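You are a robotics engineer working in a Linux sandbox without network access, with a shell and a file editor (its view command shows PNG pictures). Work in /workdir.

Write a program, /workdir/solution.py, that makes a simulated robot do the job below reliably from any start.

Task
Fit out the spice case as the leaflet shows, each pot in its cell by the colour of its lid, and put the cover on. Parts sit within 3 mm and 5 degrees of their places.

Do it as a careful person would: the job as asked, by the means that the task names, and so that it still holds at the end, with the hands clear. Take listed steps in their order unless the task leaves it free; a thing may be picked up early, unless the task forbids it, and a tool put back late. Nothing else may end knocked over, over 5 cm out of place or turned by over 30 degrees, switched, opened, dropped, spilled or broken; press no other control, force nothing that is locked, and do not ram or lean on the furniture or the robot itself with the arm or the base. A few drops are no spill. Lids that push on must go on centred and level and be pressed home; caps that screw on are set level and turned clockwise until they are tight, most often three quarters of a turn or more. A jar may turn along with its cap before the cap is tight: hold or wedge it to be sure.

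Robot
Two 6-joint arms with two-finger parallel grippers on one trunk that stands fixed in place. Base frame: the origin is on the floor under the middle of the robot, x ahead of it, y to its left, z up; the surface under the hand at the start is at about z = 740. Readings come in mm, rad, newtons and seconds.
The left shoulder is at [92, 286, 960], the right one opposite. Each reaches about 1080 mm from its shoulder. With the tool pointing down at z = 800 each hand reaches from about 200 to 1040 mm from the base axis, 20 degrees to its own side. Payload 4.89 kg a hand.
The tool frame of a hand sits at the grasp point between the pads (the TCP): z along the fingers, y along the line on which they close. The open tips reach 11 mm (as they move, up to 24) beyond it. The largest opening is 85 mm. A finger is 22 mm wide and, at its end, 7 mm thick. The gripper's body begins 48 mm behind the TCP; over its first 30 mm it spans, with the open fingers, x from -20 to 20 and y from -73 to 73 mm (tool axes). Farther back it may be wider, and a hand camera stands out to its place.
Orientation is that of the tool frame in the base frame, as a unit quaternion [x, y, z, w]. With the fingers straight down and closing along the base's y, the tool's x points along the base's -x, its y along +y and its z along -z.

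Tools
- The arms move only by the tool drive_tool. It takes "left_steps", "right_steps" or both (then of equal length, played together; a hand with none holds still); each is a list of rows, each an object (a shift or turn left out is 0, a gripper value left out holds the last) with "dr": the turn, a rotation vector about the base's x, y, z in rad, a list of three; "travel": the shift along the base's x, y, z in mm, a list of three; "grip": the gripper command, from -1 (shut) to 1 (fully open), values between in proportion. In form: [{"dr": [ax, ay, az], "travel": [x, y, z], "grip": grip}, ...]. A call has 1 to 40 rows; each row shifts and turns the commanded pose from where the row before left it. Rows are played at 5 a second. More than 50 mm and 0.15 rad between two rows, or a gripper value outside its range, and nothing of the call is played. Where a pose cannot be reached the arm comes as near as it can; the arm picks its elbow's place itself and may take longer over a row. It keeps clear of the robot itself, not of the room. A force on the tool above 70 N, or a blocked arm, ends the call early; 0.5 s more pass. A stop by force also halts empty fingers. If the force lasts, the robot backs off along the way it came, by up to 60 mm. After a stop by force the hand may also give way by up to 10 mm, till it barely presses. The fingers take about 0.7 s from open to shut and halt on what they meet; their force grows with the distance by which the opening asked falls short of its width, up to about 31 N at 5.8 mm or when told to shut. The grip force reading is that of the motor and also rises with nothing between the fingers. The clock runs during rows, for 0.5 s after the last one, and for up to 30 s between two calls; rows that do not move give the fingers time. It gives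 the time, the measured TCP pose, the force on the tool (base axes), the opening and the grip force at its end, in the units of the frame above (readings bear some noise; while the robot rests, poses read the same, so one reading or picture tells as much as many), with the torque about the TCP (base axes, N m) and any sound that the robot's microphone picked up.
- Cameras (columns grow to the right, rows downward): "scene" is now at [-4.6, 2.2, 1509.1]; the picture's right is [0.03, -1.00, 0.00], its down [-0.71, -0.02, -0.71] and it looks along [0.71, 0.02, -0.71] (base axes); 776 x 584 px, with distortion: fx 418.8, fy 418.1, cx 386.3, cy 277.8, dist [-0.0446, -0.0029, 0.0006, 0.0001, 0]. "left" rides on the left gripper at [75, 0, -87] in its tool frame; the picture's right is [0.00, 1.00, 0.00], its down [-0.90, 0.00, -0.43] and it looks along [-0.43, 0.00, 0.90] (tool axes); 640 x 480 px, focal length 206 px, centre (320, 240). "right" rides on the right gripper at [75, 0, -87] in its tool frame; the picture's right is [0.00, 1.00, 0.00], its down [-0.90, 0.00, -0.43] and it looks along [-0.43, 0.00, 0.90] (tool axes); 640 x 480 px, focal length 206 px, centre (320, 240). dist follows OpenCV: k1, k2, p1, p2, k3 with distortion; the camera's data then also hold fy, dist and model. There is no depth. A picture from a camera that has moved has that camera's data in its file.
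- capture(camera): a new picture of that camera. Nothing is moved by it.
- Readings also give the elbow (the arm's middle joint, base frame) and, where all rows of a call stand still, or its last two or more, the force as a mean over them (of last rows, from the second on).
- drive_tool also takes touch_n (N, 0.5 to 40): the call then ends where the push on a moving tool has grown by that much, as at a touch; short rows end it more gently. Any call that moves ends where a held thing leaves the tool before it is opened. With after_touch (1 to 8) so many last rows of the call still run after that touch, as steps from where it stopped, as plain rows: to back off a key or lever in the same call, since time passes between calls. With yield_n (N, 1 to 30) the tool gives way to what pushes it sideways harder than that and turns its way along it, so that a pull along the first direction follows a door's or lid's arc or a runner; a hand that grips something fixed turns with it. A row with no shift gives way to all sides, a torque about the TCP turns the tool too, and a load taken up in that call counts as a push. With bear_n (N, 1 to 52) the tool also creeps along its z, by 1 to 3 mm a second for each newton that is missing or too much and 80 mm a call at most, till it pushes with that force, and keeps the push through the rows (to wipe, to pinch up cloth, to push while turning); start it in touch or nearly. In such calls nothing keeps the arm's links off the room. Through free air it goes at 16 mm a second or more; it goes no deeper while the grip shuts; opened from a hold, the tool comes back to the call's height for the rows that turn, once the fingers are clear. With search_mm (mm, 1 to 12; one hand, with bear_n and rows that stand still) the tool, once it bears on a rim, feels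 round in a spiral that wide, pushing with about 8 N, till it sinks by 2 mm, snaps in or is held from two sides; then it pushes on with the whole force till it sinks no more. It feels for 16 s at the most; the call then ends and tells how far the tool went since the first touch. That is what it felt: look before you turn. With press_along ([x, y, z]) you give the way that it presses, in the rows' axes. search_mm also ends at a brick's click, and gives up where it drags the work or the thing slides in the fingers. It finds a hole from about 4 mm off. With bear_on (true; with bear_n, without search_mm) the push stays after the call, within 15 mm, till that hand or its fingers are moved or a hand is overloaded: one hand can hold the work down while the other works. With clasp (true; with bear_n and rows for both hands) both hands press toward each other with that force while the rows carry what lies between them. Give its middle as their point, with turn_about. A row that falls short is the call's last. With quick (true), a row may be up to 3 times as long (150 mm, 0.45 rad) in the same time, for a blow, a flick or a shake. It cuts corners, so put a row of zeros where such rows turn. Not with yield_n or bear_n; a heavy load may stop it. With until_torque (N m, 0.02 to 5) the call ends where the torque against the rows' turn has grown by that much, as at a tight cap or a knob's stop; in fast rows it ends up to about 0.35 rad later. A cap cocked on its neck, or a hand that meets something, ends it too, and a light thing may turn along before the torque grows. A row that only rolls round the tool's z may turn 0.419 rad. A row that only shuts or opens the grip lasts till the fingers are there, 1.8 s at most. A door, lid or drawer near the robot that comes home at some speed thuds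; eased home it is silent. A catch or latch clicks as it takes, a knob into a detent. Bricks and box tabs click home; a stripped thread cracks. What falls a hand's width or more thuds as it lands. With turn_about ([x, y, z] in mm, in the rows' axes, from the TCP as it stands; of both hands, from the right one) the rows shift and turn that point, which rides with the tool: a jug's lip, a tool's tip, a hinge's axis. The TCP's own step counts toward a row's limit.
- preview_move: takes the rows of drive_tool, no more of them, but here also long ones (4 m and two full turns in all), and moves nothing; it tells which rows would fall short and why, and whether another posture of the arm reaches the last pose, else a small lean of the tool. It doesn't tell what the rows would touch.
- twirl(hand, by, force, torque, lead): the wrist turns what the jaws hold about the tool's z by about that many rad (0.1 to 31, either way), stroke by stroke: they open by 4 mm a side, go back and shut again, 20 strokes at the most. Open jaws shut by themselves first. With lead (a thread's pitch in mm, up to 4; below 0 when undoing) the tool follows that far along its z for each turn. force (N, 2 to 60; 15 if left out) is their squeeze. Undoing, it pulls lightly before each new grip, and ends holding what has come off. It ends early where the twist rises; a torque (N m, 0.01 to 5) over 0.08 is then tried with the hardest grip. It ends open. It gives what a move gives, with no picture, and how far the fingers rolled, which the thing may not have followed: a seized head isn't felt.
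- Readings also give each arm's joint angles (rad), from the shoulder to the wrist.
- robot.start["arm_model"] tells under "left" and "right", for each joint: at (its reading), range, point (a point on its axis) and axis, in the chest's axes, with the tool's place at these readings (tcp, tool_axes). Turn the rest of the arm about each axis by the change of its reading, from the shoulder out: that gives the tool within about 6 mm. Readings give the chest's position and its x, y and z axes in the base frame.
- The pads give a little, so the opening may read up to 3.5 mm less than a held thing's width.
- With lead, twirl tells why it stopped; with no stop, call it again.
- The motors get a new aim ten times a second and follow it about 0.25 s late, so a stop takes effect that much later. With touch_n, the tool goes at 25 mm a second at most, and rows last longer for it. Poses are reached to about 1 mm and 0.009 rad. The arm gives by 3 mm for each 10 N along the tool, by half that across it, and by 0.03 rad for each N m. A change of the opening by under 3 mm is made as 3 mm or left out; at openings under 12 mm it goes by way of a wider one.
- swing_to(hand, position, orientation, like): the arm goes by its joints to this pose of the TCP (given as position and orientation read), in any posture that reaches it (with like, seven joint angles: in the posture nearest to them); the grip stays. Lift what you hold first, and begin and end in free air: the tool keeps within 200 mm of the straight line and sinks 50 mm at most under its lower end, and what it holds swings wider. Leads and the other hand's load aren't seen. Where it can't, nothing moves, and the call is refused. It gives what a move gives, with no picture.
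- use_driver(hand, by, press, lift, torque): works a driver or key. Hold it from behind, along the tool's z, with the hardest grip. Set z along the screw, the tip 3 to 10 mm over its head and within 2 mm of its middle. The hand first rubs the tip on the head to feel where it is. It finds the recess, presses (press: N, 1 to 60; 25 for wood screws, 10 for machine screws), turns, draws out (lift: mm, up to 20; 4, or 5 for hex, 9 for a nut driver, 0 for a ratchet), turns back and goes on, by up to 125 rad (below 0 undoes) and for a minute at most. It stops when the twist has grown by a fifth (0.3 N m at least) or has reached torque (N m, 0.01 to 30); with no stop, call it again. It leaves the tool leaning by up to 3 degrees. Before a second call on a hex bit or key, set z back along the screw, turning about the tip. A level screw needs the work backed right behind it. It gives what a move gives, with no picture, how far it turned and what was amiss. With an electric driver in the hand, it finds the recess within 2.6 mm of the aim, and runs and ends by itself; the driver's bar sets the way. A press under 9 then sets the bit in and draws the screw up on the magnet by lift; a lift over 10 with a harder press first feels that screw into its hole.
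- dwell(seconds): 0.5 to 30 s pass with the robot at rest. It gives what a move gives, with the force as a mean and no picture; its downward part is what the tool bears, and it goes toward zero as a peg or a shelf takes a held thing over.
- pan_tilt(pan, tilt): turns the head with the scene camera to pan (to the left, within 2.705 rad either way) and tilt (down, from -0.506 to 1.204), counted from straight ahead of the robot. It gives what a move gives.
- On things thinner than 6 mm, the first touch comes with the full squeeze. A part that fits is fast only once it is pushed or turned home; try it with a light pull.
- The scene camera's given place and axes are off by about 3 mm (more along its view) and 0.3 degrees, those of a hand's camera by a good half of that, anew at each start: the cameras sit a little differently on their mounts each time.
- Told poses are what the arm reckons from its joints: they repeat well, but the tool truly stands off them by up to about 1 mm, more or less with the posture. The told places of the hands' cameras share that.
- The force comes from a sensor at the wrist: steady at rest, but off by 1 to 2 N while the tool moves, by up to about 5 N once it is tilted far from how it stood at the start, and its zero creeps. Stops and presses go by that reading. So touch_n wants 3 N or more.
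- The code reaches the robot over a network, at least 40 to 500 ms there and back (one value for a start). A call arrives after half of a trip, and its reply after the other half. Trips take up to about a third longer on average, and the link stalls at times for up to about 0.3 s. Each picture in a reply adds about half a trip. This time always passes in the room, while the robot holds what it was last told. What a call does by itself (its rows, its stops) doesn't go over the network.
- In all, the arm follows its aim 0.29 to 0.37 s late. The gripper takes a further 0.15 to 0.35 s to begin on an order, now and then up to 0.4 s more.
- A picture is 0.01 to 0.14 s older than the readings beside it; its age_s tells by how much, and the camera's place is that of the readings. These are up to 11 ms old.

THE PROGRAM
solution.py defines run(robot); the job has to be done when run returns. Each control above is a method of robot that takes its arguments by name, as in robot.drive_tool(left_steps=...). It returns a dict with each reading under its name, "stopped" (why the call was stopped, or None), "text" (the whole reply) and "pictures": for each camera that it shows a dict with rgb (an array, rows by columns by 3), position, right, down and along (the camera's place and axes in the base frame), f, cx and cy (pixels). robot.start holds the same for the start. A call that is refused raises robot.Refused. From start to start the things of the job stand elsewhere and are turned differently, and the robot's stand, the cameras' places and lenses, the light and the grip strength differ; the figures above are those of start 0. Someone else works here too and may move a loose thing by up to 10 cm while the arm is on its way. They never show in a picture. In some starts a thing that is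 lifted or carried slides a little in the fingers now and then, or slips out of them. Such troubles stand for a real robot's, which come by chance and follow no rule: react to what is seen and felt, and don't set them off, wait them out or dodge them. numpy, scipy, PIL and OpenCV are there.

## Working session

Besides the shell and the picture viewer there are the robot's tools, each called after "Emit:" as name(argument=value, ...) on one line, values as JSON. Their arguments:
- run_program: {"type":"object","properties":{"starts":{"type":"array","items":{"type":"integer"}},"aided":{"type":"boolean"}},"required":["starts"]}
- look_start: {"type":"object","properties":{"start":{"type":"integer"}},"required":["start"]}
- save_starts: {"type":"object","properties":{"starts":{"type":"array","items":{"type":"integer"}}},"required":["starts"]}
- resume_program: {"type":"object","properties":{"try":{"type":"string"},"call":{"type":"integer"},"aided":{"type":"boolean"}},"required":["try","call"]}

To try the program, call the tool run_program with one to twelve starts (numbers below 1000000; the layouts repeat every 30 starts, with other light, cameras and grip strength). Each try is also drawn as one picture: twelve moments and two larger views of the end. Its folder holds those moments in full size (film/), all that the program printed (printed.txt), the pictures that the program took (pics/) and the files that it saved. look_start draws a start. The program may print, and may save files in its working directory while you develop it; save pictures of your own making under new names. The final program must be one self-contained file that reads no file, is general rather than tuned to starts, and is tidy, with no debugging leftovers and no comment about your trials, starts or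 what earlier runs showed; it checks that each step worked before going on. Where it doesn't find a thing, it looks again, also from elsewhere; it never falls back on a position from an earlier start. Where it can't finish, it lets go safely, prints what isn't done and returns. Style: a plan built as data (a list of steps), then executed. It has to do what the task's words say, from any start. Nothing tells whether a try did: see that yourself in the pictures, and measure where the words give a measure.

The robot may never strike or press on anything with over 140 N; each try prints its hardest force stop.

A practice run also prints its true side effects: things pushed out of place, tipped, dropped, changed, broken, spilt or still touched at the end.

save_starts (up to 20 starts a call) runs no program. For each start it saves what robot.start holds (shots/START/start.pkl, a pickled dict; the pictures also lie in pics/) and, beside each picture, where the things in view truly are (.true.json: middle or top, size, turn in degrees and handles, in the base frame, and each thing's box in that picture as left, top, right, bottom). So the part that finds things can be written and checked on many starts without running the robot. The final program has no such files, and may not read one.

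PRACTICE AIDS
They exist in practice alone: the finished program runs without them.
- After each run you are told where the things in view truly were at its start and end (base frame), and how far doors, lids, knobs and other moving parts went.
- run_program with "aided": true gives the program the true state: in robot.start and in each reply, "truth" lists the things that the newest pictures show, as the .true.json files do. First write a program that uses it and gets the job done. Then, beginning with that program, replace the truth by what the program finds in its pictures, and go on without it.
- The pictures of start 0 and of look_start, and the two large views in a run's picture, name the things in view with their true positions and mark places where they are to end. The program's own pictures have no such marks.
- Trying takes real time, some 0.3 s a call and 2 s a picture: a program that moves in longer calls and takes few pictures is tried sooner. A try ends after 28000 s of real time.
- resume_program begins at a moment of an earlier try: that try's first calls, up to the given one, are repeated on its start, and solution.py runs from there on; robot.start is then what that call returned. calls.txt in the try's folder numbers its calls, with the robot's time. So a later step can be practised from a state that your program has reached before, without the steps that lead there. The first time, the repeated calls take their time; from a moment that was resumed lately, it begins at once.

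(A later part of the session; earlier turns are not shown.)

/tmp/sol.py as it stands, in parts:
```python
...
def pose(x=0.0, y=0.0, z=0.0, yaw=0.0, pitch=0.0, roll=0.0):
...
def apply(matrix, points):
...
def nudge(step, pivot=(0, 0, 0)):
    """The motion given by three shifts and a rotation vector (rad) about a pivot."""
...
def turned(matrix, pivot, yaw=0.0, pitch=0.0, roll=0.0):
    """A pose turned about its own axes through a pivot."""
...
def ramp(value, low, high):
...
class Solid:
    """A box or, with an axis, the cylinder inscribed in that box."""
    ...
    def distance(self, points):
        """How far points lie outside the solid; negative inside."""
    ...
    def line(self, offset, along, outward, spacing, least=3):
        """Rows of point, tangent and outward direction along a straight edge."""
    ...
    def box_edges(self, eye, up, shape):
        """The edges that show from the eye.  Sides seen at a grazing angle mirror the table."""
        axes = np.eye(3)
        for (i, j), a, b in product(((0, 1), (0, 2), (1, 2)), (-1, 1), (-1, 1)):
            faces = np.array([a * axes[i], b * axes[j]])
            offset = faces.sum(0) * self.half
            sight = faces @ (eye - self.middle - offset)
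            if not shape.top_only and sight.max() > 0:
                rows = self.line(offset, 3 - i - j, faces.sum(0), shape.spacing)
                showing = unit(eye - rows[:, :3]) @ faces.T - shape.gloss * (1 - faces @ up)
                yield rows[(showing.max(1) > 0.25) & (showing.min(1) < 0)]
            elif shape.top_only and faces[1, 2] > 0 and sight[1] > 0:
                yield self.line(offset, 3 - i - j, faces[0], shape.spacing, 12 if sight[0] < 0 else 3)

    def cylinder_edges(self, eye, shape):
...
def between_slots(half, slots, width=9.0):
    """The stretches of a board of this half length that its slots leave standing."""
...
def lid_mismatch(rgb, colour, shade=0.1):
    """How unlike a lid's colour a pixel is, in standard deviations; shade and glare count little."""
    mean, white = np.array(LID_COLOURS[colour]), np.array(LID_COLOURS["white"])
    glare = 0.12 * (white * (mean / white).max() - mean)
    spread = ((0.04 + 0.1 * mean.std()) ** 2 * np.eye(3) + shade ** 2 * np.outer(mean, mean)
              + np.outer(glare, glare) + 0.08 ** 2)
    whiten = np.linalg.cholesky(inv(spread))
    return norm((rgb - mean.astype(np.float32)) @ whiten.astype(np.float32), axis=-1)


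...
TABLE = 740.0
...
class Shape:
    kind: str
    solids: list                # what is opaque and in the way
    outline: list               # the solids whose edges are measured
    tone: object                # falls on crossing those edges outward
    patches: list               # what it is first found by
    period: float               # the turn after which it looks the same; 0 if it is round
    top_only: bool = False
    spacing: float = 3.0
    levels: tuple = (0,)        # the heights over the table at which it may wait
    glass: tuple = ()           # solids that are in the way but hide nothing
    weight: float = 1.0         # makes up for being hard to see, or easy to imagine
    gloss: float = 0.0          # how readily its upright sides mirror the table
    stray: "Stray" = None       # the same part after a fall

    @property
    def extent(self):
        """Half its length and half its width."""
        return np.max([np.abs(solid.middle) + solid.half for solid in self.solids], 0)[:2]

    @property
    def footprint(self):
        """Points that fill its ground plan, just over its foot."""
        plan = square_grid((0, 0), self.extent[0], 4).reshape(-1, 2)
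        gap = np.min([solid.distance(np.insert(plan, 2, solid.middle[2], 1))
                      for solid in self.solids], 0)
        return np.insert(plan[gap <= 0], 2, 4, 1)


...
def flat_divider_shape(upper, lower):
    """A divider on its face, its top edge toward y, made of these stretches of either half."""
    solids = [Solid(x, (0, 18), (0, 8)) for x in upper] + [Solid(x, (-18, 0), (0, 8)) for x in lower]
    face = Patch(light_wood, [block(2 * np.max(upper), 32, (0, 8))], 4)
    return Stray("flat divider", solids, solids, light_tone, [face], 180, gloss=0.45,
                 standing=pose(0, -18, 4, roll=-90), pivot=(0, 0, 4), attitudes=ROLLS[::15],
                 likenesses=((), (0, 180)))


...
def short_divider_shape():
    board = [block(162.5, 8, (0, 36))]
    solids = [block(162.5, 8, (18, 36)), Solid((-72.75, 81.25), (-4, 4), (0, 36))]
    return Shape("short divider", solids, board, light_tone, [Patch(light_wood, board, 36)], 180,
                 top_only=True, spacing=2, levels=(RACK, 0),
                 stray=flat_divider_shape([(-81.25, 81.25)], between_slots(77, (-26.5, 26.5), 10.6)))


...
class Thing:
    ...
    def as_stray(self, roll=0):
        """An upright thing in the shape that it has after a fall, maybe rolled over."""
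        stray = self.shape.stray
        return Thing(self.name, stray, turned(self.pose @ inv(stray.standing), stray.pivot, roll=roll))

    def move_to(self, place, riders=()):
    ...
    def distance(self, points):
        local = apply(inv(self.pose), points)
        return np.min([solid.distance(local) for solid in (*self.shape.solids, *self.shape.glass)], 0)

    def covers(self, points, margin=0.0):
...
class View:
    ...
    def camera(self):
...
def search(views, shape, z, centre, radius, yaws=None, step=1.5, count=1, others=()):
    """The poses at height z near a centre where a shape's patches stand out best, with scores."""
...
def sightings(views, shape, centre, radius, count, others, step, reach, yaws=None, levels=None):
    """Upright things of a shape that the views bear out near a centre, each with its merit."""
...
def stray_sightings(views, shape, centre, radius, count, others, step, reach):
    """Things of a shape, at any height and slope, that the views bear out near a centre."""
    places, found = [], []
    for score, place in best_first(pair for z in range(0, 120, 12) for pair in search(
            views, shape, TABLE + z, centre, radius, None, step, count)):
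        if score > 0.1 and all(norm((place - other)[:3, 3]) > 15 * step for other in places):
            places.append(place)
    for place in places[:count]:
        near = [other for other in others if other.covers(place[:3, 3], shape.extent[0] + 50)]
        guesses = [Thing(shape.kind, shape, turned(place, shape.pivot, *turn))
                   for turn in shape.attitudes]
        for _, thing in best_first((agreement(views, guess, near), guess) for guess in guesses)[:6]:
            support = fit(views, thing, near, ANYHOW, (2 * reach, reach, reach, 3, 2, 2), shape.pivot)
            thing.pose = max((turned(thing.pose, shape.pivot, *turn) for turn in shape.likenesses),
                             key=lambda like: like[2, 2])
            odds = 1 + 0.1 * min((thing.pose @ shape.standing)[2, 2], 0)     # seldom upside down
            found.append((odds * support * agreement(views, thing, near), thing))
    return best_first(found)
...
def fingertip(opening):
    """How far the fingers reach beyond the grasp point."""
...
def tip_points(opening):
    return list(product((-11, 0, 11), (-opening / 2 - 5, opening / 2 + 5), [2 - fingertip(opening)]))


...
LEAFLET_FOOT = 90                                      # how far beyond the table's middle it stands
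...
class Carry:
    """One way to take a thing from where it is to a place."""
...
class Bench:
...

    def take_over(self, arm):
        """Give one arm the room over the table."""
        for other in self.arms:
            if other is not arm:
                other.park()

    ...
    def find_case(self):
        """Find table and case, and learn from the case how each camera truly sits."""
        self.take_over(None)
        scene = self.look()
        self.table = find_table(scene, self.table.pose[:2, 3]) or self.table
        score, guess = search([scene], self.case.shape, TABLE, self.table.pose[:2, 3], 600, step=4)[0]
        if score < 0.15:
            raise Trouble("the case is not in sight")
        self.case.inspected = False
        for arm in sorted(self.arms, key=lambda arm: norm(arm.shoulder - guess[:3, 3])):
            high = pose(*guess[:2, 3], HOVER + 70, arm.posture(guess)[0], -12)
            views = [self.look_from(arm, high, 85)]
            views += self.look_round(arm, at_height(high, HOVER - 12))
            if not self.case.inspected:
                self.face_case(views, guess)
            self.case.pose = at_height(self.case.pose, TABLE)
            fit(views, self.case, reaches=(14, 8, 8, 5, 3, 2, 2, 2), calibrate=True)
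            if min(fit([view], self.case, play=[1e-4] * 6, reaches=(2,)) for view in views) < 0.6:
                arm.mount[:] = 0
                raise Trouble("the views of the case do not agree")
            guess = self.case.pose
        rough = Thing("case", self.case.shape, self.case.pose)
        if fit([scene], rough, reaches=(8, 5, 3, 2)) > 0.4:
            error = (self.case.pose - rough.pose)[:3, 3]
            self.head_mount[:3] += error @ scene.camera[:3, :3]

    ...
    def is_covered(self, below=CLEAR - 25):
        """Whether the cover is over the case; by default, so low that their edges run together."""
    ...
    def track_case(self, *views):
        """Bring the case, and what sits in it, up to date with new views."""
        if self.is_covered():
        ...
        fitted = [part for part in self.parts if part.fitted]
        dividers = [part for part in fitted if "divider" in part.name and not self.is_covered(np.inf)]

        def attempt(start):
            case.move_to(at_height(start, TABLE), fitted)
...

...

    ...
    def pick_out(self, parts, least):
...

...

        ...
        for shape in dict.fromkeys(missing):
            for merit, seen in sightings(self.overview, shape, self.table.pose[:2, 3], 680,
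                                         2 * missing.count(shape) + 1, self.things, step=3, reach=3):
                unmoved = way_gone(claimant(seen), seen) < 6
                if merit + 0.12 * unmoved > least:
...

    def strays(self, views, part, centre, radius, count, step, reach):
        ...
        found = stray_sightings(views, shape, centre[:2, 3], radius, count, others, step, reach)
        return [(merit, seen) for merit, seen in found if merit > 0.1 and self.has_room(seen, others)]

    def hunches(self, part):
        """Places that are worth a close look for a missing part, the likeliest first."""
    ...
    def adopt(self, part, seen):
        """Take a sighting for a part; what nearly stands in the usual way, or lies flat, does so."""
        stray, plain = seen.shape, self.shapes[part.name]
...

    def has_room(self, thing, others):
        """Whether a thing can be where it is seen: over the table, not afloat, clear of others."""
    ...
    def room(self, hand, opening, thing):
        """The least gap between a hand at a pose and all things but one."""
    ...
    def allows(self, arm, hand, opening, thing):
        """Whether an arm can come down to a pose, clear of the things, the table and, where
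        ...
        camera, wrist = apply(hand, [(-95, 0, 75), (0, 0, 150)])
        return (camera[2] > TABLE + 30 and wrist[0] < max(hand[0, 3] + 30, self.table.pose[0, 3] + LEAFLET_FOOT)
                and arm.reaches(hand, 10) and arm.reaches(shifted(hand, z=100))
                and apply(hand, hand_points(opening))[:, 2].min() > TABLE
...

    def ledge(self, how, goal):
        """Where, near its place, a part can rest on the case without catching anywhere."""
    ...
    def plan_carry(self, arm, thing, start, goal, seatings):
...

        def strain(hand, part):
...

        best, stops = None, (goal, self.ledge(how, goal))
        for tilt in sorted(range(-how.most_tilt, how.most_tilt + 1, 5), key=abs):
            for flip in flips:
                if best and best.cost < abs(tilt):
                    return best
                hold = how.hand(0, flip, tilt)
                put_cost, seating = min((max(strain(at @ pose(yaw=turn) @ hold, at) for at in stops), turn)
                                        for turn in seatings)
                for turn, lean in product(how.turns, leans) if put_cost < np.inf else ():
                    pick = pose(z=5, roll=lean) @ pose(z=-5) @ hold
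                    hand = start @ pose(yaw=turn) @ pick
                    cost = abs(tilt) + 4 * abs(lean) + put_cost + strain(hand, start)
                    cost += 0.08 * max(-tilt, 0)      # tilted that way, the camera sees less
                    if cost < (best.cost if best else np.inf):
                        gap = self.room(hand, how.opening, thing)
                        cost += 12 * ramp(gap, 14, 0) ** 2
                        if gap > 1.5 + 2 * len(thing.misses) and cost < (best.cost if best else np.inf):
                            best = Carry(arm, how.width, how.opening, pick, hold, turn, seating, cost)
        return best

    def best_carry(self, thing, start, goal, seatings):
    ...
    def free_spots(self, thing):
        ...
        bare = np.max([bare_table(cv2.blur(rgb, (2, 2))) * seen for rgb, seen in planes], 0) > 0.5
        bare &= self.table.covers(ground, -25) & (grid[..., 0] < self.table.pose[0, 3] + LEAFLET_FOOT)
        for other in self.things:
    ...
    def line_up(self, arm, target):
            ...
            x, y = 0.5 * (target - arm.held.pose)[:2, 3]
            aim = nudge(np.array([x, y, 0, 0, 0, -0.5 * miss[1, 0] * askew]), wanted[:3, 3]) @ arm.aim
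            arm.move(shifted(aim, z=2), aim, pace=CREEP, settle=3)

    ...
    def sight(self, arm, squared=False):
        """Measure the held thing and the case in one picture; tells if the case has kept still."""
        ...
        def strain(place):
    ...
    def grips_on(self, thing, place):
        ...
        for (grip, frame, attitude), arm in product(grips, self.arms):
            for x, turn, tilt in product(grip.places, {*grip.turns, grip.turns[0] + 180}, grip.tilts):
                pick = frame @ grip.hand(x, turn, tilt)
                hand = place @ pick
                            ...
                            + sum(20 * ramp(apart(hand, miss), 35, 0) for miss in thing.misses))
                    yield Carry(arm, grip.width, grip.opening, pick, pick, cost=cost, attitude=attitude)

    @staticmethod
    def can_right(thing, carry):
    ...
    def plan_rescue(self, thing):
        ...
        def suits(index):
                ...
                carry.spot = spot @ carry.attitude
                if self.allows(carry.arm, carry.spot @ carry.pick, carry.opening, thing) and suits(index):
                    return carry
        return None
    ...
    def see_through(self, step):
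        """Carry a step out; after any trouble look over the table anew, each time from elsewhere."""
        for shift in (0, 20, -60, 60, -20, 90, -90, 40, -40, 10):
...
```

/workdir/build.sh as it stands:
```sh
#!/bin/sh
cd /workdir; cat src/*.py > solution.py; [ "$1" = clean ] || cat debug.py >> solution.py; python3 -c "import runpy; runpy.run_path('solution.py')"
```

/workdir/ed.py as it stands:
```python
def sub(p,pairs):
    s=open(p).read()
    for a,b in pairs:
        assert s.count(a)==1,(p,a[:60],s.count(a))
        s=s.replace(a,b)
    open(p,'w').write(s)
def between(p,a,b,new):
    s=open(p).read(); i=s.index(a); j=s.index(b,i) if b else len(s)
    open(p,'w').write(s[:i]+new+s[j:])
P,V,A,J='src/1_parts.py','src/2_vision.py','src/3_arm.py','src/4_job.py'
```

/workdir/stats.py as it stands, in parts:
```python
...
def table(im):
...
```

```bash
cd /workdir && cat > /tmp/e.py <<'E'
from ed import *
sub(P,[
("                yield self.line(offset, 3 - i - j, faces[0], shape.spacing, 12 if sight[0] < 0 else 3)\n",
 "                least = 12 if sight[0] < 0 else 3\n                yield self.line(offset, 3 - i - j, faces[0], shape.spacing, least)\n"),
("How unlike a lid's colour a pixel is, in standard deviations; shade and glare count little.","How unlike a lid a pixel is, in standard deviations; shade and glare count little."),
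("    solids = [Solid(x, (0, 18), (0, 8)) for x in upper] + [Solid(x, (-18, 0), (0, 8)) for x in lower]\n",
 "    solids = [Solid(x, (0, 18), (0, 8)) for x in upper]\n    solids += [Solid(x, (-18, 0), (0, 8)) for x in lower]\n"),
('''    return Shape("short divider", solids''','''    feet = between_slots(77, (-26.5, 26.5), 10.6)
    return Shape("short divider", solids'''),
("[(-81.25, 81.25)], between_slots(77, (-26.5, 26.5), 10.6)))","[(-81.25, 81.25)], feet))"),
("        return Thing(self.name, stray, turned(self.pose @ inv(stray.standing), stray.pivot, roll=roll))\n",
 "        place = turned(self.pose @ inv(stray.standing), stray.pivot, roll=roll)\n        return Thing(self.name, stray, place)\n"),
('''        local = apply(inv(self.pose), points)
        return np.min([solid.distance(local) for solid in (*self.shape.solids, *self.shape.glass)], 0)
''','''        local, solids = apply(inv(self.pose), points), (*self.shape.solids, *self.shape.glass)
        return np.min([solid.distance(local) for solid in solids], 0)
'''),
])
sub(V,[
("    places, found = [], []\n","    places, found, reaches = [], [], (2 * reach, reach, reach, 3, 2, 2)\n"),
("ANYHOW, (2 * reach, reach, reach, 3, 2, 2), shape.pivot)","ANYHOW, reaches, shape.pivot)"),
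])
sub(A,[
("    return list(product((-11, 0, 11), (-opening / 2 - 5, opening / 2 + 5), [2 - fingertip(opening)]))\n",
 "    outer = opening / 2 + 5\n    return list(product((-11, 0, 11), (-outer, outer), [2 - fingertip(opening)]))\n"),
])
sub(J,[
("        score, guess = search([scene], self.case.shape, TABLE, self.table.pose[:2, 3], 600, step=4)[0]\n",
 "        middle = self.table.pose[:2, 3]\n        score, guess = search([scene], self.case.shape, TABLE, middle, 600, step=4)[0]\n"),
('''        dividers = [part for part in fitted if "divider" in part.name and not self.is_covered(np.inf)]
''','''        dividers = [part for part in fitted
                    if "divider" in part.name and not self.is_covered(np.inf)]
'''),
('''            for merit, seen in sightings(self.overview, shape, self.table.pose[:2, 3], 680,
                                         2 * missing.count(shape) + 1, self.things, step=3, reach=3):
''','''            count = 2 * missing.count(shape) + 1
            for merit, seen in sightings(self.overview, shape, self.table.pose[:2, 3], 680, count,
                                         self.things, step=3, reach=3):
'''),
("        return [(merit, seen) for merit, seen in found if merit > 0.1 and self.has_room(seen, others)]\n",
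 "        return [(merit, seen) for merit, seen in found\n                if merit > 0.1 and self.has_room(seen, others)]\n"),
("Take a sighting for a part; what nearly stands in the usual way, or lies flat, does so.","Take a sighting for a part; what nearly stands as usual, or lies flat, does so."),
('''        return (camera[2] > TABLE + 30 and wrist[0] < max(hand[0, 3] + 30, self.table.pose[0, 3] + LEAFLET_FOOT)
''','''        return (camera[2] > TABLE + 30 and wrist[0] < max(hand[0, 3] + 30, self.far_limit)
'''),
("(grid[..., 0] < self.table.pose[0, 3] + LEAFLET_FOOT)","(grid[..., 0] < self.far_limit)"),
('''    def take_over(self, arm):''','''    @property
    def far_limit(self):
        return self.table.pose[0, 3] + LEAFLET_FOOT

    def take_over(self, arm):'''),
('''        best, stops = None, (goal, self.ledge(how, goal))
        for tilt in sorted(range(-how.most_tilt, how.most_tilt + 1, 5), key=abs):
            for flip in flips:
                if best and best.cost < abs(tilt):
                    return best
                hold = how.hand(0, flip, tilt)
                put_cost, seating = min((max(strain(at @ pose(yaw=turn) @ hold, at) for at in stops), turn)
                                        for turn in seatings)
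                for turn, lean in product(how.turns, leans) if put_cost < np.inf else ():
                    pick = pose(z=5, roll=lean) @ pose(z=-5) @ hold
                    hand = start @ pose(yaw=turn) @ pick
                    cost = abs(tilt) + 4 * abs(lean) + put_cost + strain(hand, start)
                    cost += 0.08 * max(-tilt, 0)      # tilted that way, the camera sees less
                    if cost < (best.cost if best else np.inf):
                        gap = self.room(hand, how.opening, thing)
                        cost += 12 * ramp(gap, 14, 0) ** 2
                        if gap > 1.5 + 2 * len(thing.misses) and cost < (best.cost if best else np.inf):
                            best = Carry(arm, how.width, how.opening, pick, hold, turn, seating, cost)
        return best
''','''        best, least, stops = None, np.inf, (goal, self.ledge(how, goal))
        tilts = sorted(range(-how.most_tilt, how.most_tilt + 1, 5), key=abs)
        for tilt, flip in product(tilts, flips):
            tilt_cost = max(tilt, -1.08 * tilt)       # with the camera low, it sees less
            if least < tilt_cost:
                break
            hold = how.hand(0, flip, tilt)
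            put_cost, seating = min(
                (max(strain(at @ pose(yaw=turn) @ hold, at) for at in stops), turn)
                for turn in seatings)
            for turn, lean in product(how.turns, leans) if put_cost < np.inf else ():
                pick = pose(z=5, roll=lean) @ pose(z=-5) @ hold
                hand = start @ pose(yaw=turn) @ pick
                cost = tilt_cost + 4 * abs(lean) + put_cost + strain(hand, start)
                if cost < least:
                    gap = self.room(hand, how.opening, thing)
                    cost += 12 * ramp(gap, 14, 0) ** 2
                    if gap > 1.5 + 2 * len(thing.misses) and cost < least:
                        best = Carry(arm, how.width, how.opening, pick, hold, turn, seating, cost)
                        least = cost
        return best
'''),
('''            aim = nudge(np.array([x, y, 0, 0, 0, -0.5 * miss[1, 0] * askew]), wanted[:3, 3]) @ arm.aim
''','''            step = np.array([x, y, 0, 0, 0, -0.5 * miss[1, 0] * askew])
            aim = nudge(step, wanted[:3, 3]) @ arm.aim
'''),
('''            for x, turn, tilt in product(grip.places, {*grip.turns, grip.turns[0] + 180}, grip.tilts):
''','''            turns = {*grip.turns, grip.turns[0] + 180}
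            for x, turn, tilt in product(grip.places, turns, grip.tilts):
'''),
('''pick, pick, cost=cost, attitude=attitude)
''','''pick, pick,
                                cost=cost, attitude=attitude)
'''),
('''                if self.allows(carry.arm, carry.spot @ carry.pick, carry.opening, thing) and suits(index):
''','''                hand = carry.spot @ carry.pick
                if self.allows(carry.arm, hand, carry.opening, thing) and suits(index):
'''),
("Carry a step out; after any trouble look over the table anew, each time from elsewhere.","Carry a step out; after any trouble look over the table anew, from elsewhere."),
])
E
PYTHONPATH=. python3 /tmp/e.py; grep -nE '.{101,}' src/*.py; sed -i "s/^_P=.*/_P={'divider':0.35,'pot':0.08,'tube':1,'cover':1}/" test.py; python3 mk.py test 5 all; cat > t36.py <<'E'
import ast,re
s=open('/tmp/sol.py').read(); t=ast.parse(s)
names=set()
for n in ast.walk(t):
    if isinstance(n,(ast.FunctionDef,ast.ClassDef)): names.add(n.name)
    if isinstance(n,ast.alias): names.add(n.asname or n.name)
    if isinstance(n,ast.Name) and isinstance(n.ctx,ast.Store): names.add(n.id)
    if isinstance(n,ast.arg): names.add(n.arg)
print([n for n in names if len(re.findall(r'\b%s\b'%n,s))<2])
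for f in ast.walk(t):
    if isinstance(f,ast.FunctionDef):
        st={n.id for n in ast.walk(f) if isinstance(n,ast.Name) and isinstance(n.ctx,ast.Store)}|{a.arg for a in f.args.args}
        ld={n.id for n in ast.walk(f) if isinstance(n,ast.Name) and isinstance(n.ctx,ast.Load)}
        import builtins
        if st-ld-{'_','self'}: print('unused',f.name,st-ld-{'_','self'})
        if ld-names-set(dir(builtins)): print('undefined',f.name,ld-names-set(dir(builtins)))
E
python3 -c "import util; util.lib()"; python3 t36.py
```

```text
[]
undefined run {'trouble'}
undefined drive {'refusal'}
undefined see_through {'trouble'}
```

Emit:
run_program(starts=[30,31,32,33,34,35], aided=true)

```text
start 30: the program ran to its end; ended at 859 s after 323 calls; force stops 0; side effects: none; picture: runs/026_start30/film.png
truly, at the start (base frame, mm): spice case middle [785.0, 26.0, 766.0], turned 175.0 degrees; long divider middle [853.0, 312.0, 776.0], turned -98.0 degrees; long divider middle [885.0, 308.0, 776.0], turned -98.0 degrees; long divider middle [917.0, 303.0, 776.0], turned -98.0 degrees; short divider middle [563.0, -172.0, 776.0], turned -92.0 degrees; short divider middle [595.0, -173.0, 776.0], turned -92.0 degrees; short divider middle [627.0, -175.0, 776.0], turned -92.0 degrees; paprika pot middle [752.0, 317.0, 773.0], turned 96.0 degrees; saffron pot middle [794.0, 547.0, 773.0], turned 108.0 degrees; turmeric pot middle [571.0, 307.0, 773.0], turned -81.0 degrees; cardamom pot middle [659.0, 547.0, 773.0], turned 85.0 degrees; fennel pot middle [588.0, 378.0, 773.0], turned 11.0 degrees; juniper pot middle [680.0, 213.0, 773.0], turned -81.0 degrees; sumac pot middle [668.0, 384.0, 773.0], turned -132.0 degrees; mace pot middle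 [676.0, 467.0, 773.0], turned -115.0 degrees; clove pot middle [580.0, 223.0, 773.0], turned -53.0 degrees
truly, at the end (base frame, mm): spice case middle [785.0, 29.0, 766.0], turned 175.0 degrees; long divider middle [781.0, -18.0, 766.0], turned 175.0 degrees; long divider middle [785.0, 35.0, 766.0], turned 175.0 degrees; long divider middle [971.0, 292.0, 744.0], turned -106.0 degrees; short divider middle [563.0, -172.0, 776.0], turned -92.0 degrees; short divider middle [595.0, -173.0, 776.0], turned -92.0 degrees; short divider middle [627.0, -175.0, 776.0], turned -92.0 degrees; paprika pot middle [752.0, 317.0, 773.0], turned 96.0 degrees; saffron pot middle [794.0, 547.0, 773.0], turned 108.0 degrees; turmeric pot middle [571.0, 307.0, 773.0], turned -81.0 degrees; cardamom pot middle [659.0, 547.0, 773.0], turned 85.0 degrees; fennel pot middle [588.0, 378.0, 773.0], turned 11.0 degrees; juniper pot middle [678.0, 214.0, 773.0], turned -82.0 degrees; sumac pot middle [668.0, 384.0, 773.0], turned -132.0 degrees; mace pot middle [676.0, 467.0, 773.0], turned -115.0 degrees; clove pot middle [580.0, 223.0, 773.0], turned -53.0 degrees

start 31: the program ran to its end; ended at 801 s after 360 calls; force stops 0; side effects: none; picture: runs/026_start31/film.png
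truly, at the start (base frame, mm): spice case middle [676.0, -155.0, 766.0], turned -86.0 degrees; long divider middle [763.0, 135.0, 776.0], turned -86.0 degrees; long divider middle [795.0, 138.0, 776.0], turned -86.0 degrees; long divider middle [827.0, 140.0, 776.0], turned -86.0 degrees; short divider middle [470.0, -468.0, 776.0], turned -87.0 degrees; short divider middle [502.0, -466.0, 776.0], turned -87.0 degrees; short divider middle [534.0, -464.0, 776.0], turned -87.0 degrees; paprika pot middle [696.0, 149.0, 773.0], turned 82.0 degrees; saffron pot middle [631.0, 351.0, 773.0], turned -150.0 degrees; turmeric pot middle [469.0, 120.0, 773.0], turned -114.0 degrees; cardamom pot middle [455.0, 282.0, 773.0], turned 2.0 degrees; fennel pot middle [463.0, 195.0, 773.0], turned -86.0 degrees; juniper pot middle [537.0, 17.0, 773.0], turned -179.0 degrees; sumac pot middle [558.0, 198.0, 773.0], turned -98.0 degrees; mace pot middle [533.0, 310.0, 773.0], turned -129.0 degrees; clove pot middle [446.0, 12.0, 773.0], turned 15.0 degrees
truly, at the end (base frame, mm): spice case middle [676.0, -155.0, 766.0], turned -86.0 degrees; long divider middle [724.0, -151.0, 766.0], turned -86.0 degrees; long divider middle [671.0, -155.0, 766.0], turned -86.0 degrees; long divider middle [618.0, -159.0, 766.0], turned -86.0 degrees; short divider middle [691.0, -100.0, 766.0], turned 4.0 degrees; short divider middle [695.0, -153.0, 766.0], turned 4.0 degrees; short divider middle [621.0, -319.0, 744.0], turned 19.0 degrees; paprika pot middle [696.0, 149.0, 773.0], turned 82.0 degrees; saffron pot middle [631.0, 351.0, 773.0], turned -150.0 degrees; turmeric pot middle [469.0, 120.0, 773.0], turned -114.0 degrees; cardamom pot middle [455.0, 282.0, 773.0], turned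 2.0 degrees; fennel pot middle [463.0, 195.0, 773.0], turned -86.0 degrees; juniper pot middle [537.0, 17.0, 773.0], turned -179.0 degrees; sumac pot middle [558.0, 198.0, 773.0], turned -98.0 degrees; mace pot middle [533.0, 310.0, 773.0], turned -129.0 degrees; clove pot middle [446.0, 12.0, 773.0], turned 15.0 degrees

start 32: the program ran to its end; ended at 1890 s after 806 calls; force stops 0; side effects: none; picture: runs/026_start32/film.png
truly, at the start (base frame, mm): spice case middle [634.0, -86.0, 766.0], turned 159.0 degrees; long divider middle [699.0, 190.0, 776.0], turned -72.0 degrees; long divider middle [729.0, 200.0, 776.0], turned -72.0 degrees; long divider middle [759.0, 210.0, 776.0], turned -72.0 degrees; short divider middle [433.0, -311.0, 776.0], turned -112.0 degrees; short divider middle [463.0, -324.0, 776.0], turned -112.0 degrees; short divider middle [493.0, -336.0, 776.0], turned -112.0 degrees; paprika pot middle [605.0, 211.0, 773.0], turned -177.0 degrees; saffron pot middle [731.0, 457.0, 773.0], turned 40.0 degrees; turmeric pot middle [445.0, 234.0, 773.0], turned -122.0 degrees; cardamom pot middle [609.0, 426.0, 773.0], turned -73.0 degrees; fennel pot middle [419.0, 337.0, 773.0], turned 21.0 degrees; juniper pot middle [510.0, 113.0, 773.0], turned -104.0 degrees; sumac pot middle [520.0, 285.0, 773.0], turned -90.0 degrees; mace pot middle [515.0, 349.0, 773.0], turned -107.0 degrees; clove pot middle [429.0, 141.0, 773.0], turned -119.0 degrees
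truly, at the end (base frame, mm): spice case middle [634.0, -86.0, 766.0], turned 159.0 degrees; long divider middle [617.0, -130.0, 766.0], turned -21.0 degrees; long divider middle [655.0, -31.0, 766.0], turned -21.0 degrees; long divider middle [636.0, -81.0, 766.0], turned -21.0 degrees; short divider middle [677.0, -122.0, 766.0], turned -111.0 degrees; short divider middle [628.0, -103.0, 766.0], turned -111.0 degrees; short divider middle [578.0, -84.0, 766.0], turned -111.0 degrees; paprika pot middle [682.0, -182.0, 781.0], turned 160.0 degrees; saffron pot middle [632.0, -164.0, 781.0], turned -41.0 degrees; turmeric pot middle [584.0, -145.0, 781.0], turned -129.0 degrees; cardamom pot middle [534.0, -126.0, 781.0], turned -163.0 degrees; fennel pot middle [701.0, -135.0, 781.0], turned -15.0 degrees; juniper pot middle [652.0, -114.0, 781.0], turned -125.0 degrees; sumac pot middle [602.0, -96.0, 781.0], turned -128.0 degrees; mace pot middle [553.0, -78.0, 781.0], turned 173.0 degrees; clove pot middle [720.0, -84.0, 781.0], turned -140.0 degrees

start 33: the program ran to its end; ended at 1801 s after 867 calls; force stops 0; side effects: none; picture: runs/026_start33/film.png
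truly, at the start (base frame, mm): spice case middle [779.0, -140.0, 766.0], turned -100.0 degrees; long divider middle [855.0, 158.0, 776.0], turned -102.0 degrees; long divider middle [886.0, 151.0, 776.0], turned -102.0 degrees; long divider middle [917.0, 144.0, 776.0], turned -102.0 degrees; short divider middle [566.0, -410.0, 776.0], turned -93.0 degrees; short divider middle [598.0, -412.0, 776.0], turned -93.0 degrees; short divider middle [630.0, -414.0, 776.0], turned -93.0 degrees; paprika pot middle [788.0, 142.0, 773.0], turned -171.0 degrees; saffron pot middle [940.0, 339.0, 773.0], turned -129.0 degrees; turmeric pot middle [568.0, 147.0, 773.0], turned -91.0 degrees; cardamom pot middle [631.0, 337.0, 773.0], turned -170.0 degrees; fennel pot middle [605.0, 227.0, 773.0], turned 76.0 degrees; juniper pot middle [690.0, 78.0, 773.0], turned -102.0 degrees; sumac pot middle [680.0, 265.0, 773.0], turned -92.0 degrees; mace pot middle [763.0, 365.0, 773.0], turned -146.0 degrees; clove pot middle [598.0, 64.0, 773.0], turned -67.0 degrees
truly, at the end (base frame, mm): spice case middle [779.0, -140.0, 766.0], turned -100.0 degrees; long divider middle [826.0, -148.0, 766.0], turned -100.0 degrees; long divider middle [774.0, -139.0, 766.0], turned 80.0 degrees; long divider middle [722.0, -130.0, 766.0], turned 80.0 degrees; short divider middle [808.0, -91.0, 766.0], turned -10.0 degrees; short divider middle [798.0, -144.0, 766.0], turned -10.0 degrees; short divider middle [789.0, -196.0, 766.0], turned -10.0 degrees; paprika pot middle [866.0, -74.0, 781.0], turned -166.0 degrees; saffron pot middle [857.0, -127.0, 781.0], turned -155.0 degrees; turmeric pot middle [848.0, -179.0, 781.0], turned -101.0 degrees; cardamom pot middle [838.0, -231.0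, 781.0], turned 164.0 degrees; fennel pot middle [814.0, -65.0, 781.0], turned 65.0 degrees; juniper pot middle [804.0, -117.0, 781.0], turned -97.0 degrees; sumac pot middle [796.0, -169.0, 781.0], turned 150.0 degrees; mace pot middle [787.0, -222.0, 781.0], turned -156.0 degrees; clove pot middle [762.0, -56.0, 781.0], turned -62.0 degrees

start 34: the program ran to its end; ended at 1045 s after 351 calls; force stops 0; side effects: none; picture: runs/026_start34/film.png
truly, at the start (base frame, mm): spice case middle [807.0, -152.0, 766.0], turned 99.0 degrees; long divider middle [832.0, 104.0, 776.0], turned -82.0 degrees; long divider middle [863.0, 108.0, 776.0], turned -82.0 degrees; long divider middle [895.0, 113.0, 776.0], turned -82.0 degrees; short divider middle [589.0, -485.0, 776.0], turned -100.0 degrees; short divider middle [620.0, -490.0, 776.0], turned -100.0 degrees; short divider middle [652.0, -496.0, 776.0], turned -100.0 degrees; paprika pot middle [761.0, 88.0, 773.0], turned -127.0 degrees; saffron pot middle [773.0, 294.0, 773.0], turned -77.0 degrees; turmeric pot middle [592.0, 114.0, 773.0], turned -88.0 degrees; cardamom pot middle [584.0, 325.0, 773.0], turned 14.0 degrees; fennel pot middle [573.0, 216.0, 773.0], turned -84.0 degrees; juniper pot middle [652.0, 26.0, 773.0], turned -8.0 degrees; sumac pot middle [661.0, 216.0, 773.0], turned -82.0 degrees; mace pot middle [669.0, 299.0, 773.0], turned 130.0 degrees; clove pot middle [556.0, -4.0, 773.0], turned 84.0 degrees
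truly, at the end (base frame, mm): spice case middle [808.0, -152.0, 766.0], turned 99.0 degrees; long divider middle [761.0, -160.0, 766.0], turned -81.0 degrees; long divider middle [813.0, -152.0, 766.0], turned -81.0 degrees; long divider middle [865.0, -143.0, 766.0], turned 99.0 degrees; short divider middle [612.0, -453.0, 786.0], turned -108.0 degrees; short divider middle [620.0, -490.0, 776.0], turned -100.0 degrees; short divider middle [652.0, -496.0, 776.0], turned -100.0 degrees; paprika pot middle [761.0, 88.0, 773.0], turned -127.0 degrees; saffron pot middle [773.0, 294.0, 773.0], turned -77.0 degrees; turmeric pot middle [592.0, 114.0, 773.0], turned -88.0 degrees; cardamom pot middle [584.0, 325.0, 773.0], turned 14.0 degrees; fennel pot middle [573.0, 216.0, 773.0], turned -84.0 degrees; juniper pot middle [652.0, 26.0, 773.0], turned -8.0 degrees; sumac pot middle [661.0, 216.0, 773.0], turned -82.0 degrees; mace pot middle [669.0, 299.0, 773.0], turned 130.0 degrees; clove pot middle [556.0, -4.0, 773.0], turned 84.0 degrees

start 35: the program ran to its end; ended at 582 s after 194 calls; force stops 0; side effects: none; picture: runs/026_start35/film.png
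truly, at the start (base frame, mm): spice case middle [848.0, -110.0, 766.0], turned 22.0 degrees; long divider middle [926.0, 188.0, 776.0], turned -89.0 degrees; long divider middle [958.0, 188.0, 776.0], turned -89.0 degrees; long divider middle [990.0, 189.0, 776.0], turned -89.0 degrees; short divider middle [692.0, -424.0, 776.0], turned -88.0 degrees; short divider middle [724.0, -423.0, 776.0], turned -88.0 degrees; short divider middle [756.0, -421.0, 776.0], turned -88.0 degrees; paprika pot middle [836.0, 157.0, 773.0], turned -100.0 degrees; saffron pot middle [829.0, 330.0, 773.0], turned 129.0 degrees; turmeric pot middle [618.0, 142.0, 773.0], turned -153.0 degrees; cardamom pot middle [622.0, 332.0, 773.0], turned 91.0 degrees; fennel pot middle [619.0, 242.0, 773.0], turned -67.0 degrees; juniper pot middle [694.0, 74.0, 773.0], turned -94.0 degrees; sumac pot middle [710.0, 252.0, 773.0], turned -91.0 degrees; mace pot middle [748.0, 397.0, 773.0], turned -77.0 degrees; clove pot middle [625.0, 58.0, 773.0], turned -20.0 degrees
truly, at the end (base frame, mm): spice case middle [848.0, -110.0, 766.0], turned 22.0 degrees; long divider middle [830.0, -66.0, 766.0], turned 22.0 degrees; long divider middle [970.0, 189.0, 775.0], turned -90.0 degrees; long divider middle [993.0, 189.0, 776.0], turned -90.0 degrees; short divider middle [692.0, -424.0, 776.0], turned -88.0 degrees; short divider middle [724.0, -423.0, 776.0], turned -88.0 degrees; short divider middle [756.0, -421.0, 776.0], turned -88.0 degrees; paprika pot middle [836.0, 157.0, 773.0], turned -100.0 degrees; saffron pot middle [829.0, 330.0, 773.0], turned 129.0 degrees; turmeric pot middle [618.0, 142.0, 773.0], turned -153.0 degrees; cardamom pot middle [622.0, 332.0, 773.0], turned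 91.0 degrees; fennel pot middle [619.0, 242.0, 773.0], turned -67.0 degrees; juniper pot middle [694.0, 74.0, 773.0], turned -94.0 degrees; sumac pot middle [710.0, 252.0, 773.0], turned -91.0 degrees; mace pot middle [748.0, 397.0, 773.0], turned -77.0 degrees; clove pot middle [625.0, 58.0, 773.0], turned -20.0 degrees
```

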